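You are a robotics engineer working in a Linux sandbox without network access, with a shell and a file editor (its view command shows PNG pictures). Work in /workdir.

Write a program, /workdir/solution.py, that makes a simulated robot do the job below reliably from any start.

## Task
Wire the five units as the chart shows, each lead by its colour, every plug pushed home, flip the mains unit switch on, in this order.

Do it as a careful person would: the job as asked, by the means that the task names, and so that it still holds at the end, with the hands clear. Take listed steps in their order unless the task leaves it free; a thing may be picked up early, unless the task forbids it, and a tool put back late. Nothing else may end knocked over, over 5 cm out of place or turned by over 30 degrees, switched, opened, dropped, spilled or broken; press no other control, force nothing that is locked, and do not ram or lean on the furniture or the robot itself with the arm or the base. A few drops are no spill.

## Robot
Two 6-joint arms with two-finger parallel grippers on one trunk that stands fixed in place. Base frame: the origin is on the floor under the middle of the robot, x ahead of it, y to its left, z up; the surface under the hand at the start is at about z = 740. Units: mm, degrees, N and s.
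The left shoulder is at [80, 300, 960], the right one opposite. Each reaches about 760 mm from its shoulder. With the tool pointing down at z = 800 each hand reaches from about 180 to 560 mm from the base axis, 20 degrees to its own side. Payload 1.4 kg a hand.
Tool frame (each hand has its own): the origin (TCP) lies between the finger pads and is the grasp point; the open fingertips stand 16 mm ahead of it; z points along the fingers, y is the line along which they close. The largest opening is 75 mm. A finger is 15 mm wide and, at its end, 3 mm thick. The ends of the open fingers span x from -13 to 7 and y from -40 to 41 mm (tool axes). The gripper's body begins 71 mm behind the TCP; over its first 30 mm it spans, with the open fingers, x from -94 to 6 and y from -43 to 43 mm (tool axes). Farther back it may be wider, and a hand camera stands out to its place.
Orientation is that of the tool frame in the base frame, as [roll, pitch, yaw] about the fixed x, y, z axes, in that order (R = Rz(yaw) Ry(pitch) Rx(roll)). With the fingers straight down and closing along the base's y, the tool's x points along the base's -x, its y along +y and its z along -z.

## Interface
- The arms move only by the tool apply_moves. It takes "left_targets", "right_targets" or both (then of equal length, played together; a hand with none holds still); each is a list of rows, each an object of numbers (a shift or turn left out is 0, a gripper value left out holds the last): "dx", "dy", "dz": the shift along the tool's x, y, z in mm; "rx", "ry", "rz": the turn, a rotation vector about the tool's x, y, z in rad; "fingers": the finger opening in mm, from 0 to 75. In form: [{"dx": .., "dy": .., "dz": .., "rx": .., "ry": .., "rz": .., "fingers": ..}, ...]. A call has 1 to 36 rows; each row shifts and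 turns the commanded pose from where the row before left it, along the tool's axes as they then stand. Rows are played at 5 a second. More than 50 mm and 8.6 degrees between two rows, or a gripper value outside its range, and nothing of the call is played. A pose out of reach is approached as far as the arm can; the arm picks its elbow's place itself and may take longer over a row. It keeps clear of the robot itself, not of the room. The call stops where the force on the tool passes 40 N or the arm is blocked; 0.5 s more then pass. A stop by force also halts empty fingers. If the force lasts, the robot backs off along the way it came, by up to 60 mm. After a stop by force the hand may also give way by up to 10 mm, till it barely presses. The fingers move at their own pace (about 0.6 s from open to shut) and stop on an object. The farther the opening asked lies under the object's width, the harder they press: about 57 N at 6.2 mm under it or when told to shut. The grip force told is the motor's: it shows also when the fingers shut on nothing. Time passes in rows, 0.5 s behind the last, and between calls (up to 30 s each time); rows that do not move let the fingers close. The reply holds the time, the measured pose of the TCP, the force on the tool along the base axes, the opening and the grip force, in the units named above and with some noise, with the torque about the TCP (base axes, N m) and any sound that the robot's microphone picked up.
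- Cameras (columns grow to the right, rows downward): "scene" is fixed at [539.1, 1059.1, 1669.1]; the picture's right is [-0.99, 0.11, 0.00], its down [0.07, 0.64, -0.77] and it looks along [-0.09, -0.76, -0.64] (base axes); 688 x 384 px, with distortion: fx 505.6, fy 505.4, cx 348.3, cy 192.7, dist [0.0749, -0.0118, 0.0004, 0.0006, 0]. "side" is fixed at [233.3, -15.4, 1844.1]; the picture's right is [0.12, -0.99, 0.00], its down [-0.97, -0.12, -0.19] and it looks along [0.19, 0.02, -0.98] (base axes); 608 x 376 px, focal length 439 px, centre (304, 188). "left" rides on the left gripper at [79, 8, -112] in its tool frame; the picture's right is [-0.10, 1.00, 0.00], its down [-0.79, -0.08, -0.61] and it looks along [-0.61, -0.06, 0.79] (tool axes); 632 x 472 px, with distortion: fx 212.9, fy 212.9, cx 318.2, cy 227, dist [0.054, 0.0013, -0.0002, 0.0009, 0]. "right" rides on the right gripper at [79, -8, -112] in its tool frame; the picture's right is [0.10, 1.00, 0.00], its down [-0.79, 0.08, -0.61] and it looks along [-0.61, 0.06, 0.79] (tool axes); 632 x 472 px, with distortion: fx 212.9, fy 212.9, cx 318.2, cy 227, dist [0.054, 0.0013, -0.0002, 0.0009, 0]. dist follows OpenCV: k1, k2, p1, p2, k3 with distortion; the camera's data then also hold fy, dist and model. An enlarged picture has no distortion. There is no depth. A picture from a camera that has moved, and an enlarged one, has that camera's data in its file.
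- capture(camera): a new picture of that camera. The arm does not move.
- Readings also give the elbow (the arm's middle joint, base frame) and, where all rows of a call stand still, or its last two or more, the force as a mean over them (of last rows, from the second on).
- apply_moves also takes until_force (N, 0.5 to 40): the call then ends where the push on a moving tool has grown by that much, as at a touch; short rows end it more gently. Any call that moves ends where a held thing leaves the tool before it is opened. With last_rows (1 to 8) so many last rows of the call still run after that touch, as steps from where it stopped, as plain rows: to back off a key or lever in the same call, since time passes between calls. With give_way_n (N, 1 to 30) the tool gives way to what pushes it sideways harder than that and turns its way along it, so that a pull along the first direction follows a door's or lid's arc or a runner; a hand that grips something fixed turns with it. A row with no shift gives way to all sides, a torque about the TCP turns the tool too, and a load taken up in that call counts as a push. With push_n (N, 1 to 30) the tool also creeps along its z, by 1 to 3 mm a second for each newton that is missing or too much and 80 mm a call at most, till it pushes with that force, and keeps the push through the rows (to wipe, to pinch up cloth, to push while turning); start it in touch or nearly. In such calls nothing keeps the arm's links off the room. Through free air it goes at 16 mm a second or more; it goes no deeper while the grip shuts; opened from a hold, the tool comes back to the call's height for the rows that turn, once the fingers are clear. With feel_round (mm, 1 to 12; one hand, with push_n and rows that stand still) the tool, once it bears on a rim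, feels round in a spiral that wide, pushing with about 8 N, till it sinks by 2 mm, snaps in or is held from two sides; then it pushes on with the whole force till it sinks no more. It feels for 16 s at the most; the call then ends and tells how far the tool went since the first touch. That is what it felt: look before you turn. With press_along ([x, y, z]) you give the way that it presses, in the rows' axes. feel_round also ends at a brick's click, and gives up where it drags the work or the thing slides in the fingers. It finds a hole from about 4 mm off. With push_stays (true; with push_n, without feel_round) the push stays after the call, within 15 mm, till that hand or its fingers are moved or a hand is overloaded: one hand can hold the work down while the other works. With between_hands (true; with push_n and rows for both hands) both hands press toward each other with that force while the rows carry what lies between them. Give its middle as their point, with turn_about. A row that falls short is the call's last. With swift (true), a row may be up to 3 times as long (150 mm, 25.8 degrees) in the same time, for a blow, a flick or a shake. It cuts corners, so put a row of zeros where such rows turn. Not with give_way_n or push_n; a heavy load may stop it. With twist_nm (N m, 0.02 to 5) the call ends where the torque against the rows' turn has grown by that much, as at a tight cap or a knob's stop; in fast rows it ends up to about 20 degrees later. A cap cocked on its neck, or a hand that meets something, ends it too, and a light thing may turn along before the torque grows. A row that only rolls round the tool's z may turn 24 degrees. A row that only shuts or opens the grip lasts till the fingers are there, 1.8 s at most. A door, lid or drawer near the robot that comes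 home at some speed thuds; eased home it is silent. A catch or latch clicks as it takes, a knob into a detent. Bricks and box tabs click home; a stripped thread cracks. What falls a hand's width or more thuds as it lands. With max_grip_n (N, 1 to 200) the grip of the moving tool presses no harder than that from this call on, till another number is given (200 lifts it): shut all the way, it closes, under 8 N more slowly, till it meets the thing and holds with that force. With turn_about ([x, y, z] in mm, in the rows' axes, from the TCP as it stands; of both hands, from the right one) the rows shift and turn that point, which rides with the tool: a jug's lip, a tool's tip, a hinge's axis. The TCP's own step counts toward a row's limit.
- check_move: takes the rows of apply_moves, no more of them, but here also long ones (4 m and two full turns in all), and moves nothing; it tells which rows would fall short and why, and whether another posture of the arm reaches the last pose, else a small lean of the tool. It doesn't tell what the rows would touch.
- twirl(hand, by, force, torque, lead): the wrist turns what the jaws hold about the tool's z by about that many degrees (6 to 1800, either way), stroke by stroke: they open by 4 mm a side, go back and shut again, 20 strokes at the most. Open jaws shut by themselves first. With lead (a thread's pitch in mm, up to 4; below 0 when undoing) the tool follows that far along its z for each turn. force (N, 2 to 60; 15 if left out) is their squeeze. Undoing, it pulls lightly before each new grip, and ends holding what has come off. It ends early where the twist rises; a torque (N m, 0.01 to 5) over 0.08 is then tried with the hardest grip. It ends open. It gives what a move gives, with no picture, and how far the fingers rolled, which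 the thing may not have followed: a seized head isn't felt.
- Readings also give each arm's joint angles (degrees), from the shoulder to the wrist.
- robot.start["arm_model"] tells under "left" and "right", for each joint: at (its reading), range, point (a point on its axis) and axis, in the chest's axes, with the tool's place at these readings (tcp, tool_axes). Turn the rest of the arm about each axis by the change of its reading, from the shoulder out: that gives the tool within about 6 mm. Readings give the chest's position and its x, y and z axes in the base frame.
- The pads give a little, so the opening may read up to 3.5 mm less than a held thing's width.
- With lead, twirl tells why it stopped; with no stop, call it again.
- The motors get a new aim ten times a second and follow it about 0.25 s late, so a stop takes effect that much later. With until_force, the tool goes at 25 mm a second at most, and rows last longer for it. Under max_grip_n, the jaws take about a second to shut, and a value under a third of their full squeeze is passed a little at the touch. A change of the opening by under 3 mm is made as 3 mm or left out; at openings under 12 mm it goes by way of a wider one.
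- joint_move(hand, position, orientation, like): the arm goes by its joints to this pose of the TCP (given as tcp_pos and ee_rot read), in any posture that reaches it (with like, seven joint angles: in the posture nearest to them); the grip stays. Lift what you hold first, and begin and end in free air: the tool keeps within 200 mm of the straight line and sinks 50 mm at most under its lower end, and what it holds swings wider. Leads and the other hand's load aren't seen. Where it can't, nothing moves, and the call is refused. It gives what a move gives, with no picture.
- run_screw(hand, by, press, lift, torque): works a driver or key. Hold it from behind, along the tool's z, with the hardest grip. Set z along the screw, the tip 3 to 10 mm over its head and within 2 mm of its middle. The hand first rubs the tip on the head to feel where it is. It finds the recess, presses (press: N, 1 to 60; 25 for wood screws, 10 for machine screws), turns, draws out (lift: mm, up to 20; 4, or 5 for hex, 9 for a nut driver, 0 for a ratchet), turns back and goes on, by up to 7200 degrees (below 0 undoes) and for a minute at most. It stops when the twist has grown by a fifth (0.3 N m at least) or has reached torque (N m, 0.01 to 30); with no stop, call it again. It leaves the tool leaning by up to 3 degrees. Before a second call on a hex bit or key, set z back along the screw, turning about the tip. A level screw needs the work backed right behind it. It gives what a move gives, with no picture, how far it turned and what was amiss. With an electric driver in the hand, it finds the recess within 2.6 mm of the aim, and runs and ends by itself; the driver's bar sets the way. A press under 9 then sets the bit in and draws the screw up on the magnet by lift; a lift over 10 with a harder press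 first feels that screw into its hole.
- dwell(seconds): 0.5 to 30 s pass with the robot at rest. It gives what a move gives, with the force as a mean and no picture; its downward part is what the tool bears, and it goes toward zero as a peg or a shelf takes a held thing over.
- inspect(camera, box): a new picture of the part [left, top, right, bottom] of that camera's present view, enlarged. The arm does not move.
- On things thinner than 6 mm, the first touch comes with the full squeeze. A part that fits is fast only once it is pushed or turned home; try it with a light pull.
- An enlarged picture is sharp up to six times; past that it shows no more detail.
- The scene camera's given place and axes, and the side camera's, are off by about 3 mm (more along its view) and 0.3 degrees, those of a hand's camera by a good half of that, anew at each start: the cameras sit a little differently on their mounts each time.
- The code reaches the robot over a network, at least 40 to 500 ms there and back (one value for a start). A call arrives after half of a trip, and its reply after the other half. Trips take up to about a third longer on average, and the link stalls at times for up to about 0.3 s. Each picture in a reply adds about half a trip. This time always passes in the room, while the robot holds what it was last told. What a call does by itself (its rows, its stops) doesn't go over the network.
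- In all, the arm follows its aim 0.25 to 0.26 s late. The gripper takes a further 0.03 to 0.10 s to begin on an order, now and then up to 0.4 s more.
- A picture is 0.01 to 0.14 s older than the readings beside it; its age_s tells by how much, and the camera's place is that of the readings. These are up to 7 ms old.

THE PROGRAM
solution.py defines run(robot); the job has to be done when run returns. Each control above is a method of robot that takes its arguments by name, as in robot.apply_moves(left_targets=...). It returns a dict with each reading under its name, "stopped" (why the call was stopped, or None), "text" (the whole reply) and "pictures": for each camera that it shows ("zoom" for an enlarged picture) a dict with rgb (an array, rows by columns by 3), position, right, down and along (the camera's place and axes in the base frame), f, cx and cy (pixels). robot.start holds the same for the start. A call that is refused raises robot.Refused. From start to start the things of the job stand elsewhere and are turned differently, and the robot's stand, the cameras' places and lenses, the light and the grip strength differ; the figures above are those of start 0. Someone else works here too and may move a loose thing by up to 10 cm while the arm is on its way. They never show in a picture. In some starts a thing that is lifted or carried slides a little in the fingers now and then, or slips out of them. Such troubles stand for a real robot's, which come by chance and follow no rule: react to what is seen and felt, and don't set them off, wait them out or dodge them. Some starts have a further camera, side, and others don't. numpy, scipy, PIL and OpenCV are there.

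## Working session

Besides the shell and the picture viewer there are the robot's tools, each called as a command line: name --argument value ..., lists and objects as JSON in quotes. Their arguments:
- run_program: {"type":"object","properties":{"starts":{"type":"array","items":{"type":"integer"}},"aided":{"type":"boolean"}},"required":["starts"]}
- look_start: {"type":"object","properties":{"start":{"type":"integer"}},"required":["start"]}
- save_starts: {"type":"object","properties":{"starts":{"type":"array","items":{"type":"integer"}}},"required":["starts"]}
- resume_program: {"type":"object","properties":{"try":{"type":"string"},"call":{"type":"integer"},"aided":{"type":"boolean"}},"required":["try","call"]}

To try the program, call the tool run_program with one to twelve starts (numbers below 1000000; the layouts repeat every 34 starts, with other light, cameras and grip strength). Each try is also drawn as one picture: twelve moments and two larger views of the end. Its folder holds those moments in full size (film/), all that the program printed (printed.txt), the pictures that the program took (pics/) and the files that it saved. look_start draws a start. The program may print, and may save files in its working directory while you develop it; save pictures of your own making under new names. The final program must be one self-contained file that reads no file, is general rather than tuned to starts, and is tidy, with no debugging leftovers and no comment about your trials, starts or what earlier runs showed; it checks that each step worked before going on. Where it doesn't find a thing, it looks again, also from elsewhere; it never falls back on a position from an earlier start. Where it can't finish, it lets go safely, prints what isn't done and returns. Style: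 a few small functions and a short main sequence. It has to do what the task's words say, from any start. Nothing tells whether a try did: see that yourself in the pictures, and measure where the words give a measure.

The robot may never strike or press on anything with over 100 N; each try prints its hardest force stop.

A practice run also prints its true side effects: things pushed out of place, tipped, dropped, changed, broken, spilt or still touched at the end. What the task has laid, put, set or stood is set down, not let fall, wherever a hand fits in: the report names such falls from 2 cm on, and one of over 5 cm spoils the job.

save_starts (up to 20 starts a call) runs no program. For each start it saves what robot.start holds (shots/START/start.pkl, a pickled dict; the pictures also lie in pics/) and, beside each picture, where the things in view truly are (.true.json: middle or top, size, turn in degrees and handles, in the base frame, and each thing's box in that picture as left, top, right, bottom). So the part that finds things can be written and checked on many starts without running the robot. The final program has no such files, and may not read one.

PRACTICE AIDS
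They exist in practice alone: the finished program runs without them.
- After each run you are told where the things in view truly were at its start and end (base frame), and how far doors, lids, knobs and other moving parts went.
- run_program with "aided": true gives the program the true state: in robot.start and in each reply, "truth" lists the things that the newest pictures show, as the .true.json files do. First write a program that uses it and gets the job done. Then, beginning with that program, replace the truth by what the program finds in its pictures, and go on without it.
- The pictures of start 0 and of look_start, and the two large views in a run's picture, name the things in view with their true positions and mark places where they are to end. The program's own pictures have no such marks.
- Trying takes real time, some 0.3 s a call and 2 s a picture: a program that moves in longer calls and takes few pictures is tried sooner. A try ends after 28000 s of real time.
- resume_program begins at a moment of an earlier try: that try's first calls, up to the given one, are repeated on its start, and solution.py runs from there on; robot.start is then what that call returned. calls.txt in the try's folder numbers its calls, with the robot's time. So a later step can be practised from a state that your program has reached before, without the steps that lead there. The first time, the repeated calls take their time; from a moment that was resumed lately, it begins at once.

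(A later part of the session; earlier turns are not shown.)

```bash
cd /workdir; ls; ls src w runs; wc -l src/*.py w/*.py; cat w/mk.sh; cat src/a_geo.py src/b_view.py src/c_arm.py
```

```text
pics
runs
shots
solution.py
src
start0
w
runs:
003_start0
004_start0
005_start0
006_start1
007_start1
008_start0
009_start0
010_start0
010_start2
010_start3
011_start0
012_start1
012_start11
012_start18
012_start3
012_start30
012_start7
013_start0
014_start0
015_start0
015_start1
016_start0
016_start1
016_start2
016_start3

src:
a_geo.py
b_view.py
c_arm.py
d_find.py
e_plan.py
f_job.py

w:
M.npy
ba.py
dev.py
dv.py
e2.py
e3.py
e4.py
e5.py
e6.py
e7.py
e8.py
e9.py
ed.py
ej.py
fit.py
hov.py
kin.py
m.png
m1.png
m2.png
mk.sh
mont.py
mp.py
pic.py
pio.py
reach.py
sum.py
t.py
tr.py
vis0.py
   95 src/a_geo.py
  249 src/b_view.py
  151 src/c_arm.py
  117 src/d_find.py
  154 src/e_plan.py
  364 src/f_job.py
  101 w/ba.py
   25 w/dev.py
   51 w/dv.py
   17 w/e2.py
   19 w/e3.py
   31 w/e4.py
   66 w/e5.py
   14 w/e6.py
    9 w/e7.py
    6 w/e8.py
    8 w/e9.py
   10 w/ed.py
   29 w/ej.py
   16 w/fit.py
   12 w/hov.py
   36 w/kin.py
   16 w/mont.py
   11 w/mp.py
    7 w/pic.py
   13 w/pio.py
   22 w/reach.py
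   23 w/sum.py
    7 w/t.py
   20 w/tr.py
   28 w/vis0.py
 1727 total
cd /workdir; cat src/*.py w/dev.py w/$1.py > solution.py; python3 -m pyflakes solution.py 2>/dev/null | head; python3 -c "import ast;ast.parse(open('solution.py').read())"
import itertools

import cv2
import numpy as np
from scipy.spatial.transform import Rotation

# ---------------------------------------------------------------- the things

TABLE = 740.0
# The row's frame: origin on the table under the middle of the mains unit's front, x into the units.
# name: (middle y, width, depth, height, colour)
UNITS = {"start box": (279.8, 60, 70, 73, "yellow"),
         "controller": (150, 135, 90, 78, "white"),
         "mains unit": (0, 100, 110, 78, "white"),
         "motor driver": (-150, 135, 90, 78, "green"),
         "ring chuck": (-294.8, 75, 75, 73, "blue")}
SOCKET_Z = 40.0
SOCKETS = {"KEY": 279.8, "START": 194, "SUPPLY": 150, "STEP": 106, "LOGIC": 24.2, "LOAD": -24.2,
           "PULSE": -106, "POWER": -150, "MOTOR": -194, "COIL": -294.8}
CHART = {"yellow": ("KEY", "START"), "green": ("MOTOR", "COIL"), "white": ("SUPPLY", "LOGIC"),
         "red": ("LOAD", "POWER"), "blue": ("STEP", "PULSE")}
# A plug's frame: origin in the middle of its body, x along the pin, z up.
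PIN = {"yellow": 14.0, "green": 30.0, "white": 10.0, "red": 10.0, "blue": 13.0}
BORE = {"yellow": 2.17, "green": 3.52, "white": 3.15, "red": 3.15, "blue": (6.4, 4.4)}
SHOULDER, BOOT, RADIUS = 13.0, 10.0, 7.0

# ---------------------------------------------------------------- geometry

DOWN = np.diag([-1.0, 1.0, -1.0])
inv, norm = np.linalg.inv, np.linalg.norm


def rotm(vector):
    return cv2.Rodrigues(np.array(vector, float))[0]


def rotv(matrix):
    return Rotation.from_matrix(matrix).as_rotvec()


def frame(rotation=np.eye(3), place=(0, 0, 0)):
    pose = np.eye(4)
    pose[:3, :3], pose[:3, 3] = rotation, place
    return pose


def shift(x=0.0, y=0.0, z=0.0):
    return frame(place=(x, y, z))


def turn(x=0.0, y=0.0, z=0.0):
    return frame(rotm(np.radians([x, y, z])))


def nudge(step):
    """The pose of a shift (mm) and a rotation vector (rad), or the poses of many."""
    poses = np.tile(np.eye(4), step.shape[:-1] + (1, 1))
    poses[..., :3, :3], poses[..., :3, 3] = Rotation.from_rotvec(step[..., 3:]).as_matrix(), step[..., :3]
    return poses


def gap(goal, pose):
    """Shift and rotation vector from pose to goal, along the outer axes."""
    return np.r_[goal[:3, 3] - pose[:3, 3], rotv(goal[:3, :3] @ pose[:3, :3].T)]


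def apply(pose, points):
    return np.asarray(points, float) @ pose[:3, :3].T + pose[:3, 3]


def apply_all(poses, points):
    return np.moveaxis(np.tensordot(poses[:, :3], np.insert(points, 3, 1, -1), (2, -1)), 1, -1)


def apart(pose, other):
    return norm(pose[:3, 3] - other[:3, 3])


def heading(pose):
    return np.degrees(np.arctan2(pose[1, 0], pose[0, 0]))


def corners(*spans):
    return np.array(list(itertools.product(*spans)), float)


def pieces(a, b, length, trim=0.0):
    """The line from a to b, shortened at both ends and cut into pieces of about that length."""
    a, b = np.asarray(a, float), np.asarray(b, float)
    full = norm(b - a)
    at = np.linspace(trim, full - trim, max(1, round((full - 2 * trim) / length)) + 1)
    points = a + (b - a) * at[:, None] / full
    return np.stack([points[:-1], points[1:]], 1)


# ---------------------------------------------------------------- pictures

class View:
    """One picture with its camera."""

    def __init__(self, picture):
        self.rgb = picture["rgb"]
        self.size = np.array(self.rgb.shape[1::-1])
        axes = np.array([picture["right"], picture["down"], picture["along"]]).T
        self.pose = frame(Rotation.from_matrix(axes).as_matrix(), picture["position"])
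        self.eye = self.pose[:3, 3]
        self.f = np.array([picture["f"], picture.get("fy", picture["f"])])
        self.centre = np.array([picture["cx"], picture["cy"]]) - 0.5
        self.dist = picture.get("dist", np.zeros(5))
        self.tone = cv2.GaussianBlur(np.log(self.rgb.astype(np.float32) + 20), (0, 0), 0.7)
        self.hidden = np.zeros(self.rgb.shape[:2], np.uint8)

    def move(self, by):
        self.pose = by @ self.pose
        self.eye = self.pose[:3, 3]

    def project(self, points):
        points = (points - self.eye) @ self.pose[:3, :3]
        x, y = np.moveaxis(points[..., :2] / np.maximum(points[..., 2:], 1e-3), -1, 0)
        k1, k2, p1, p2, _ = self.dist
        r = np.minimum(x * x + y * y, 4)
        radial = 1 + r * (k1 + r * k2)
        return np.stack([x * radial + 2 * p1 * x * y + p2 * (r + 2 * x * x),
                         y * radial + 2 * p2 * x * y + p1 * (r + 2 * y * y)], -1) * self.f + self.centre

    def hide(self, points):
        """Rule out what the convex hull of these points covers."""
        hull = cv2.convexHull(np.clip(self.project(points), -2e4, 2e4).astype(np.int32))
        cv2.fillConvexPoly(self.hidden, hull, 1)

    def shows(self, pixels):
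        inside = ((pixels > 2) & (pixels < self.size - 3)).all(-1)
        column, line = np.moveaxis(np.clip(pixels, 0, self.size - 1).astype(int), -1, 0)
        return inside & (self.hidden[line, column] == 0)


def sample(image, pixels):
    grid = pixels.reshape(len(pixels), -1, 2).astype(np.float32)
    values = cv2.remap(image, grid, None, cv2.INTER_LINEAR, borderMode=cv2.BORDER_REPLICATE)
    return values.reshape(pixels.shape[:-1] + image.shape[2:])


def find_edges(view, ends, reach):
    """For line pieces in the picture: the normal, the way along it to the best edge, and that edge's weight."""
    along = ends[:, 1] - ends[:, 0]
    normal = along[:, ::-1] * [1, -1] / np.maximum(norm(along, axis=1, keepdims=True), 1e-6)
    offsets = np.arange(-reach - 2, reach + 3)
    grid = (ends[:, 0, None, None] + along[:, None, None] * np.linspace(0.1, 0.9, 5)[:, None, None]
            + normal[:, None, None] * offsets[:, None])
    profile = sample(view.tone, grid).mean(1)
    slope = norm(profile[:, 2:] - profile[:, :-2], axis=-1) / 2
    before, at, after = slope[:, :-2], slope[:, 1:-1], slope[:, 2:]
    merit = np.tanh(at / 0.15) * (at >= before) * (at >= after) * np.exp(-(offsets[2:-2] / reach) ** 2)
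    best = np.arange(len(ends)), merit.argmax(1)
    bend = np.minimum(before[best] - 2 * at[best] + after[best], -1e-6)
    way = offsets[2:-2][best[1]] + np.clip((before[best] - after[best]) / (2 * bend), -1, 1)
    return normal, way, np.clip((at[best] - 0.012) / 0.04, 0, 1) * (merit[best] > 0)


def fit_edges(views, shape, start, prior, spread, reaches):
    """Lay a shape's edges on those in the pictures, staying near the prior pose within the spread (mm, degrees).

    Gives the pose and the share of the edges in sight that found their match."""
    pose, share = start, 0.0
    spread = np.r_[spread[:3], np.radians(spread[3:])]
    for reach in reaches:
        matches = []
        for view in views:
            edges, trust = shape(apply(inv(pose), view.eye))
            ends = view.project(apply(pose, edges))
            seen = view.shows(ends).all(1)
            if seen.sum() >= 6:
                normal, way, weight = find_edges(view, ends[seen], reach)
                goal = (ends[seen].mean(1) * normal).sum(1) + way
                matches.append((view, edges[seen], normal, goal, weight, trust[seen]))
        if not matches:
            return pose, 0.0
        weight, trust = (np.concatenate([match[k] for match in matches]) for k in (4, 5))

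        def misfit(trial):
            return np.concatenate([(view.project(apply(trial, edges)).mean(1) * normal).sum(1) - goal
                                   for view, edges, normal, goal, _, _ in matches])

        for _ in range(4):
            error = misfit(pose)
            slopes = np.array([misfit(pose @ nudge(step)) - error for step in np.diag(spread * 1e-3)]).T * 1e3
            firm = trust * weight / (max(0.6, reach / 4) ** 2 + error ** 2) / 2
            off = gap(inv(prior) @ pose, np.eye(4)) / spread
            step = np.linalg.solve((slopes.T * firm) @ slopes + np.eye(6), -(slopes.T * firm) @ error - off)
            pose = pose @ nudge(step * spread)
        share = np.average(np.minimum(2 * weight, 1) * (abs(misfit(pose)) < 1.5), weights=trust)
    return pose, share


def likeness(rgb, colour):
    """How much each pixel looks like that colour, from 0 to 1."""
    hue, tint, light = np.moveaxis(cv2.cvtColor(rgb.astype(np.float32) / 255, cv2.COLOR_RGB2HSV), -1, 0)
    if colour == "white":
        warm = np.exp(-(((hue + 150) % 360 - 180) / 35) ** 2)
        return np.clip((0.42 - 0.17 * warm - tint) / 0.14, 0, 1) * np.clip((light - 0.3) / 0.2, 0, 1)
    middle, width = HUES[colour]
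    near = np.clip((width - abs((hue - middle + 180) % 360 - 180)) / 6, 0, 1)
    return near * np.clip((tint - 0.3) / 0.2, 0, 1) * np.clip((light - 0.08) / 0.08, 0, 1)


HUES = {"yellow": (56, 17), "green": (142, 32), "red": (354, 18), "blue": (222, 22)}


def edge_scores(view, edges, poses, blur, colour=None):
    """For each of many poses, how well the picture has edges along these (and the colour inside them)."""
    tone = cv2.GaussianBlur(view.tone, (0, 0), blur)
    slope = np.dstack([cv2.Sobel(tone, -1, 1, 0), cv2.Sobel(tone, -1, 0, 1)]) * blur / 8
    ends = view.project(apply_all(poses, edges))
    along = ends[:, :, 1] - ends[:, :, 0]
    along /= np.maximum(norm(along, axis=-1, keepdims=True), 1e-6)
    found = sample(slope, ends.mean(2))
    u, v = found[..., :3], found[..., 3:]
    across = norm(u * along[..., 1:] - v * along[..., :1], axis=-1)
    lengthwise = norm(u * along[..., :1] + v * along[..., 1:], axis=-1)
    score = np.tanh((across - lengthwise) / 0.07)
    if colour:
        like = cv2.GaussianBlur(likeness(view.rgb, colour), (0, 0), blur / 2)
        inward = along[..., ::-1] * [1, -1] * 2 * blur
        inward *= np.sign(((ends.mean((1, 2))[:, None] - ends.mean(2)) * inward).sum(-1, keepdims=True))
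        score += sample(like, ends.mean(2) + inward) - 0.7 * sample(like, ends.mean(2) - inward)
    return (score * view.shows(ends.mean(2))).mean(1)


def search(view, edges, start, pivot, scatter, blurs, colour=None, count=2500):
    """The best of many poses scattered about the start (mm and degrees, in the pivot's frame), ever more closely."""
    steps, scatter = np.zeros((1, 6)), np.r_[scatter[:3], np.radians(scatter[3:])]
    for stage, blur in enumerate(blurs):
        steps = steps[RANDOM.integers(len(steps), size=count)] + RANDOM.normal(size=(count, 6)) * scatter * 0.4 ** stage
        poses = pivot @ nudge(steps) @ inv(pivot) @ start
        unlikely = ((steps / scatter) ** 2).sum(1) * 0.002
        order = np.argsort(unlikely - edge_scores(view, edges, poses, blur, colour))
        steps = steps[order[:count // 50]]
    return poses[order[0]]


RANDOM = np.random.default_rng(0)


# ---------------------------------------------------------------- shapes

def unit_edges(name):
    """A unit's edges as (pieces, the two faces that meet there, trust), in the row's frame."""
    middle, width, depth, top, _ = UNITS[name]
    front, up = (-1, 0, 0), (0, 0, 1)
    left, right = middle + width / 2, middle - width / 2
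    found = [(pieces((0, left, top), (0, right, top), 12, 3), (front, up), 0.3),
             (pieces((depth, left, top), (depth, right, top), 15, 3), (up, up), 0.5),
             (pieces((-23, middle - 12, 1.8), (-23, middle + 12, 1.8), 7, 1), (up, up), 0.6)]
    for y, side in ((left, 1), (right, -1)):
        found += [(pieces((0, y, 0), (0, middle + 12 * side, 0), 12, 3), (front, front), 0.5),
                  (pieces((0, y, 0), (0, y, top), 12, 3), (front, (0, side, 0)), 0.5),
                  (pieces((0, y, top), (depth, y, top), 15, 3), (up, up), 0.5),
                  (pieces((-23, middle + 12 * side, 1.8), (0, middle + 12 * side, 1.8), 7, 1), (up, up), 1)]
    for colour, pair in CHART.items():
        for y in (SOCKETS[s] for s in pair if right < SOCKETS[s] < left):
            if colour == "blue":
                rim = np.array([(1, 1), (1, -1), (-1, -1), (-1, 1)]) * BORE[colour]
            else:
                angle = np.arange(10) * np.pi / 5
                rim = np.c_[np.cos(angle), np.sin(angle)] * BORE[colour] * 1.035
            rim = np.c_[np.zeros(len(rim)), rim] + (0, y, SOCKET_Z)
            found += [(pieces(a, b, 3.5), (front, front), 1.5) for a, b in zip(rim, np.roll(rim, 1, 0))]
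    return found


ROW_PARTS = [(piece, faces, trust) for name in UNITS for part, faces, trust in unit_edges(name) for piece in part]
ROW_EDGES, ROW_FACES, ROW_TRUST = (np.array(column, float) for column in zip(*ROW_PARTS))
UNIT_BOXES = np.array([[(0, y - w / 2, 0), (d, y + w / 2, h)] for y, w, d, h, _ in UNITS.values()])


def row_shape(origin=(0, 0, 0)):
    """A function that gives the row's edges as seen from an eye, about this origin, and how far each is trusted."""
    def shape(eye):
        middles = ROW_EDGES.mean(1)
        sight = eye + origin - middles
        sight = sight / norm(sight, axis=1, keepdims=True) + 1e-9
        seen = (ROW_FACES * sight[:, None]).sum(-1).max(1) > 0.12
        for low, high in UNIT_BOXES:
            a, b = (low + (1, 1, -9) - middles) / sight, (high - 1 - middles) / sight
            enter, leave = np.minimum(a, b).max(1), np.maximum(a, b).min(1)
            seen &= (enter > leave) | (leave < 0)
        return ROW_EDGES[seen] - origin, ROW_TRUST[seen]
    return shape


def plug_ring(colour, x, inset=0.0):
    """The corners of a plug's cross-section: a rounded square for the blue one, else an octagon."""
    if colour == "blue":
        angle = np.radians(np.arange(16) * 30 - np.arange(16) // 4 * 30)
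        middles = np.repeat([(1, 1), (-1, 1), (-1, -1), (1, -1)], 4, 0) * (5.3, 4.8)
        ring = middles + np.c_[np.cos(angle), np.sin(angle)] * (2.2 - inset)
    else:
        angle = np.radians(np.arange(8) * 45 + 22.5)
        ring = np.c_[np.cos(angle), np.sin(angle)] * (RADIUS - inset) / np.cos(np.pi / 8)
    return np.c_[np.full(len(ring), x), ring]


def plug_shape(colour):
    """A function that gives a plug's edges as seen from an eye, and how far each is trusted."""
    bevel = 2.2 if colour == "blue" else 1.0
    points = np.concatenate([plug_ring(colour, end * (SHOULDER - bevel * back), bevel * inset)
                             for back, inset in ((0, 1), (0.3, 0.3), (1, 0)) for end in (1, -1)])

    def shape(eye):
        sight = -eye / norm(eye)
        flat = (points - eye) / ((points - eye) @ sight)[:, None] @ np.linalg.svd(sight[None])[2][1:].T
        hull = points[cv2.convexHull((flat * 1e3).astype(np.float32), returnPoints=False).ravel()]
        parts = [(pieces(a, b, 1.5 + 0.08 * abs(a - b)[0]), min(1.0, norm(a - b) / 1.5))
                 for a, b in zip(hull, np.roll(hull, 1, 0)) if norm(a - b) > 0.7]
        ring = plug_ring(colour, np.sign(eye[0]) * (SHOULDER - RIM * bevel))
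        before = np.roll(ring, 1, 0)
        facing = np.cross(ring - before, (1, 0, 0)) @ eye > norm(ring - before, axis=1) * (RADIUS + 0.1 * norm(eye))
        for k in np.flatnonzero(facing & (norm(ring - before, axis=1) > 3)):
            if abs(sight[0]) > 0.4:
                parts.append((pieces(ring[k], before[k], 1.5, 0.5), 0.7))
            if facing[k - 1] and colour != "blue":
                parts.append((pieces(before[k], before[k] * (-1, 1, 1), 6, 1), 0.5))
        edges = np.concatenate([part for part, _ in parts])
        trust = np.concatenate([np.full(len(part), trust) for part, trust in parts])
        path = edges.mean(1) - sight * np.linspace(0, 45, 23)[:, None, None]
        back, aside = -SHOULDER - path[..., 0], norm(path[..., 1:], axis=-1)
        covered = ((back > 0) & (back < BOOT + 6) & (aside < np.maximum(4.6 - 0.14 * back, 3))
                   | (path[..., 0] > SHOULDER) & (path[..., 0] < SHOULDER + PIN[colour]) & (aside < 4)).any(0)
        return edges[~covered], trust[~covered]
    return shape


RIM = 0.8


def hand_parts(opening):
    """Convex parts that enclose the fingers and the gripper's body, in the tool's frame."""
    parts = [corners((-94, 8), (-48, 48), (-66, -100)), corners((-78, -10), (-34, 34), (-100, -200))]
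    for side in (1, -1):
        for outline in ([(7, 3.5, 17), (-7, 3.5, 17), (7, 10, -6), (-27, 10, -6)],
                        [(7, 10, -6), (-27, 10, -6), (7, 31, -52), (-75, 31, -52), (7, 31, -70)]):
            parts.append(np.array([(x, side * (opening / 2 + y * outer), z)
                                   for x, y, z in outline for outer in (0, 1)]))
    return parts


# ---------------------------------------------------------------- the arms

JOINTS = [0, 1, 3, 4, 5, 6]
STIFFNESS = np.array([80, 80, 80, 10, 10, 10]) * 1e3  # N mm for each radian
SHAKE = np.radians([0.9, 1.6, -1.3, 1.6, 1.3, 1.3])  # frees every joint from its friction
MOST_SAG = np.array([10, 10, 10, 0.04, 0.04, 0.04])


class Arm:
    """One arm: its kinematics, its last readings and the pose that it was last told to take (aim)."""

    def __init__(self, robot, hand):
        self.robot, self.hand, self.side = robot, hand, 1 if hand == "left" else -1
        model, chest = robot.start["arm_model"][hand], np.array(robot.start["chest position"])
        self.rest = np.radians(model["at"])[JOINTS]
        self.low, self.high = np.radians(model["range"])[JOINTS].T
        self.points = np.array(model["point"])[JOINTS] + chest
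        self.axes = np.array([axis / norm(axis) for axis in np.array(model["axis"])[JOINTS]])
        self.rest_pose = frame(rotm(rotv(np.array(model["tool_axes"]).T)), model["tcp"] + chest)
        wrist = self.points[5] + self.axes[5] * ((self.points[4] - self.points[5]) @ self.axes[5])
        self.wrist = apply(inv(self.rest_pose), wrist)
        self.links = norm(np.diff([*self.points[1:4], wrist], axis=0), axis=1)
        self.zero = 0
        self.zero = self.rest - self.inverse(self.rest_pose)
        self.heard = ""
        self.read(robot.start)
        self.aim, self.sag = self.pose, np.zeros(6)
        self.camera = View(robot.start["pictures"][hand])  # in the tool's frame
        self.camera.move(inv(self.pose))

    def forward(self, angles):
        """The tool's pose at these joint angles, and the Jacobian."""
        pose, axes, points = np.eye(4), [], []
        for axis, point, angle in zip(self.axes, self.points, angles - self.rest):
            axes.append(pose[:3, :3] @ axis)
            points.append(apply(pose, point))
            rotation = rotm(axis * angle)
            pose = pose @ frame(rotation, point - rotation @ point)
        pose = pose @ self.rest_pose
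        return pose, np.c_[np.cross(axes, pose[:3, 3] - points), axes].T

    def inverse(self, poses):
        """The joint angles for one pose or many, whatever the joints' limits."""
        x, y, z = (poses[..., :3, :3] @ self.wrist + poses[..., :3, 3] - self.points[0]).T
        yaw = np.arctan2(y, x)
        hand = Rotation.from_rotvec(np.multiply.outer(yaw, (0, 0, -1))).as_matrix() @ poses[..., :3, :3] @ DOWN
        pitch, swing, roll = Rotation.from_matrix(hand).as_euler("YXZ").T
        (upper, fore, drop), shoulder = self.links, self.points[1] - self.points[0]
        out = np.hypot(x, y) - norm(shoulder[:2]) + drop * np.sin(pitch)
        up = z - shoulder[2] + drop * np.cos(pitch)
        bend = np.arccos(np.clip((out ** 2 + up ** 2 - upper ** 2 - fore ** 2) / (2 * upper * fore), -1, 1))
        lean = np.arctan2(out, up) - np.arctan2(fore * np.sin(bend), upper + fore * np.cos(bend))
        yaw, swing, roll = yaw * self.side, swing * self.side, roll * self.side
        return np.stack([-yaw, lean, bend, pitch - lean - bend, swing, roll], -1) + self.zero

    def leeway(self, poses):
        """For each pose, by how many degrees the joints stay off their limits and the elbow off being straight."""
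        angles = self.inverse(poses)
        room = np.minimum(angles - self.low - np.radians([0, 0, 28, 0, 12, 0]), self.high - angles)
        return np.degrees(room.min(-1))

    def read(self, reply):
        def own(name):
            return reply[f"{self.hand}_{name}"]
        self.pose = frame(Rotation.from_euler("xyz", own("ee_rot"), degrees=True).as_matrix(), own("tcp_pos"))
        self.force, self.opening, self.reply = np.array(own("ft_force")), own("width"), reply
        self.stopped = reply["stopped"]
        self.heard += " ".join(line for line in reply["text"].splitlines() if line.startswith("heard"))
        if self.stopped:
            self.aim = self.pose

    def travel(self, goal):
        """Go through free air by the joints."""
        euler = Rotation.from_matrix(goal[:3, :3]).as_euler("xyz", degrees=True)
        reply = self.robot.joint_move(hand=self.hand, position=goal[:3, 3].tolist(), orientation=euler.tolist())
        self.aim, self.sag = goal, np.zeros(6)
        self.read(reply)

    def play(self, poses, fingers=None):
        """Go through these poses, five a second, with more between those that lie far apart."""
        poses = through([self.aim, *poses], 45)
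        for first in range(0, len(poses), 36):
            rows = []
            for pose in poses[first:first + 36]:
                step = gap(inv(self.aim) @ pose, np.eye(4))
                rows.append(dict(zip(("dx", "dy", "dz", "rx", "ry", "rz"), step.tolist())))
                self.aim = pose
            if fingers is not None:
                rows[0]["fingers"] = fingers
            self.read(self.robot.apply_moves(**{self.hand + "_targets": rows}))
            if self.stopped:
                return

    def glide(self, goal, pace=20):
        self.play(line(self.aim, goal, pace))

    def settle(self, goal, fingers=None):
        """Come to rest at the goal, allowing for how far the last rests fell short."""
        aim = moved(goal, self.sag)
        self.play(line(self.aim, aim, 15) + self.shake([aim] * 12, 1.0, 0.3) + [aim], fingers)
        self.sag = np.clip(self.sag + 0.7 * gap(goal, self.pose), -MOST_SAG, MOST_SAG)

    def grip(self, opening):
        self.play([self.aim], opening)

    def bent(self, pose, change):
        """The pose with the joints turned by that much."""
        angles = self.inverse(pose)
        return self.forward(angles + change)[0] @ inv(self.forward(angles)[0]) @ pose

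    def shake(self, poses, first, last):
        """These poses with every joint swung to and fro, so that friction holds none aside."""
        sizes = np.linspace(first, last, len(poses)) * (-1) ** np.arange(len(poses))
        return [self.bent(pose, SHAKE * size) for pose, size in zip(poses, sizes)]

    def pressing(self, pose, point, force):
        """The aim at which the soft joints, with the tool held at this pose, push on the point with that force."""
        load = np.r_[force, np.cross(point - pose[:3, 3], force)]
        return self.bent(pose, self.forward(self.inverse(pose))[1].T @ load / STIFFNESS)

    def look(self):
        return View(self.robot.capture(camera=self.hand)["pictures"][self.hand])

    def zoom(self, point, times):
        """An enlarged picture about that point."""
        half = self.camera.size / times / 2
        pixel = np.clip(self.camera.project(apply(inv(self.pose), point)), half, self.camera.size - half)
        box = np.r_[pixel - half, pixel + half].round().astype(int).tolist()
        return View(self.robot.inspect(camera=self.hand, box=box)["pictures"]["zoom"])

    def hide_in(self, *views):
        for view, part in itertools.product(views, hand_parts(self.opening)):
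            view.hide(apply(self.pose, part))


def line(start, goal, pace):
    """Poses along the straight way, no farther apart than the pace (mm)."""
    way = gap(goal, start)
    count = int(max(norm(way[:3]) / pace, norm(way[3:]) / min(0.13, pace / 100))) + 1
    return [moved(start, way * (k + 1) / count) for k in range(count)]


def through(stops, pace):
    return [pose for a, b in zip(stops, stops[1:]) for pose in line(a, b, pace)]


def moved(pose, way):
    """The pose after a shift and a turn about its own origin, along the outer axes."""
    return frame(rotm(way[3:]) @ pose[:3, :3], pose[:3, 3] + way[:3])
```

```bash
cd /workdir; cat src/d_find.py
```

```text
# ---------------------------------------------------------------- finding things

def flat_poses(places):
    """Poses on the table from rows of x, y and heading."""
    poses = np.tile(shift(z=TABLE), (len(places), 1, 1))
    poses[:, :3, :3] = Rotation.from_euler("z", places[:, 2:], degrees=True).as_matrix()
    poses[:, :2, 3] = places[:, :2]
    return poses


def guess_row(views):
    """The row's pose at which the units' colours fit the pictures best."""
    likes = [{colour: likeness(view.rgb, colour) for colour in CHART} for view in views]
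    best = np.array([520.0, 0, 0])
    for span in ((160, 200, 20), (20, 25, 4), (5, 6, 1.5)):
        places = best + corners(*(np.linspace(-1, 1, count) for count in (17, 17, 7))) * span
        poses, score = flat_poses(places), 0
        for y, width, depth, top, colour in UNITS.values():
            across, fill = y + np.linspace(-0.47, 0.47, 5) * width, np.array([0.06, 0.5, 0.94])
            points = np.r_[corners(fill * depth, across, [top]), corners([0], across, fill * top)]
            for view, like in zip(views, likes):
                pixels = view.project(apply_all(poses, points))
                score = score + np.sqrt(0.05 + (sample(like[colour], pixels) * view.shows(pixels)).mean(1))
        best = places[score.argmax()]
    return flat_poses(best[None])[0]


def sight_row(views, expected, origin=(0, 0, 0), doubt=10):
    """Where a hand camera sees the row's point that is expected at this pose, and the share of edges that match.

    The first view is the whole picture, the others are enlarged parts. The camera may be turned by some degrees
    against its reading, and the row may be off by the doubt (mm)."""
    view, shape, spread = views[0], row_shape(origin), (15, 15, 15, 3, 3, 3)
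    edges = shape(apply(inv(expected), view.eye))[0]
    edges = edges[view.shows(view.project(apply(expected, edges))).any(1)][::2]
    best = expected, 0.0
    for attempt in range(1, 5) if len(edges) > 8 else ():
        pivot = frame(view.pose[:3, :3], view.eye + (expected[:3, 3] - view.eye) * 0.3)
        scatter = np.array([doubt, doubt, doubt, 3, 3, 3]) * (0.7 + 0.3 * attempt)
        pose = search(view, edges, expected, pivot, scatter, (3.5, 2.5, 1.8, 1.2))
        for reaches in ((6, 4, 3), (5, 3, 2)):
            pose, share = fit_edges([view], shape, pose, pose, spread, reaches)
        best = max(best, (pose, share), key=lambda fit: fit[1])
        if best[1] > 0.88:
            break
    return fit_edges(views, shape, best[0], best[0], spread, (4, 3, 2))


def sight_plug(view, colour, expected, scatter, blurs):
    """Where a close view shows a plug that is expected at this pose, and the share of its edges that match.

    A round plug may lie rolled onto a corner. The blurs (mm) say how coarsely the search begins and how it goes on."""
    shape, scale, fits = plug_shape(colour), view.f[0] / norm(expected[:3, 3] - view.eye), []
    for roll in (0,) if colour == "blue" else (0, 22.5):
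        start = expected @ turn(x=roll)
        edges = shape(apply(inv(start), view.eye))[0]
        pose = search(view, edges, start, start, scatter, scale * np.array(blurs), colour)
        fits.append(fit_edges([view], shape, pose, start, scatter, (6, 4, 3, 3)))
    return max(fits, key=lambda fit: fit[1])


MAP_STEP = 2.0
MAP = np.stack(np.broadcast_arrays(*np.ogrid[150:680:MAP_STEP, -560:560:MAP_STEP], TABLE + 8), -1)


def colour_maps(views):
    """The table from above: how much each place looks like each lead's colour, and whether it is in sight."""
    layers, seen = np.zeros(MAP.shape[:2] + (len(CHART) + 1,), np.float32), np.zeros(MAP.shape[:2], bool)
    for view in views:
        pixels = view.project(MAP)
        shown = view.shows(pixels)
        seen |= shown
        for k, image in enumerate([likeness(view.rgb, colour) for colour in CHART] + [view.tone.min(-1)]):
            layers[shown, k] = sample(cv2.GaussianBlur(image, (0, 0), 0.6), pixels)[shown]
    maps = dict(zip(CHART, np.moveaxis(layers, -1, 0).copy()))
    brighter = cv2.morphologyEx(layers[..., -1], cv2.MORPH_TOPHAT, cv2.getStructuringElement(cv2.MORPH_ELLIPSE, (13, 13)))
    maps["white"] *= np.clip(brighter / 0.25 - 0.4, 0, 1)  # not the table's sheen
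    return maps, seen


def stencils(angle):
    """Averaging masks about a plug's middle: its body, its boot, and the places round it that lack its colour."""
    a, b = (np.mgrid[-20:21, -20:21] * MAP_STEP)
    x, y = a * np.cos(angle) + b * np.sin(angle), b * np.cos(angle) - a * np.sin(angle)
    zones = [(x, -11, 11, y, -5, 5), (x, -26, -14, y, -2, 2), (x, -12, 12, y, 10, 15), (x, -12, 12, y, -15, -10),
             (x, 19, 32, abs(y), -1, 8), (x, -30, -19, abs(y), 6, 11)]
    masks = [np.clip(np.minimum.reduce([u - u0, u1 - u, v - v0, v1 - v]) / MAP_STEP + 0.5, 0, 1)
             for u, u0, u1, v, v0, v1 in zones]
    return [(mask / mask.sum()).astype(np.float32) for mask in masks]


HEADINGS = np.arange(-180, 180, 10)
STENCILS = np.array([stencils(np.radians(angle)) for angle in HEADINGS])


def plug_candidates(image, others):
    """The places of a colour map that could be a plug, as (score, pose). Other leads may lie across it."""
    cells = np.argwhere((cv2.blur(image, (5, 5)) > 0.35) & (cv2.blur(image, (19, 19)) < 0.7))
    own, other = (np.lib.stride_tricks.sliding_window_view(np.pad(layer, 20), (41, 41))[tuple(cells.T)]
                  for layer in (image, np.minimum(others, 1 - image)))
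    body, boot, *around = np.tensordot(STENCILS, own, ((2, 3), (1, 2))).transpose(1, 2, 0)
    body_covered, boot_covered = np.tensordot(STENCILS[:, :2], other, ((2, 3), (1, 2))).transpose(1, 2, 0)
    body, boot = body + 0.6 * body_covered, boot + 0.5 * boot_covered
    scores = body + 0.6 * np.minimum(boot, body) - 0.6 * np.max(around, 0) - np.mean(around, 0)
    return [(score.max(), shift(*MAP[tuple(cell)][:2], TABLE + RADIUS) @ turn(z=HEADINGS[score.argmax()]))
            for cell, score in zip(cells, scores) if score.max() > 0.8]


def best_plugs(candidates, count):
    """The best candidates that lie apart."""
    found = []
    for score, pose in sorted(candidates, key=lambda candidate: -candidate[0]):
        if len(found) < count and all(apart(pose, other) > 22 for _, other in found):
            found.append((score, pose))
    return found
```

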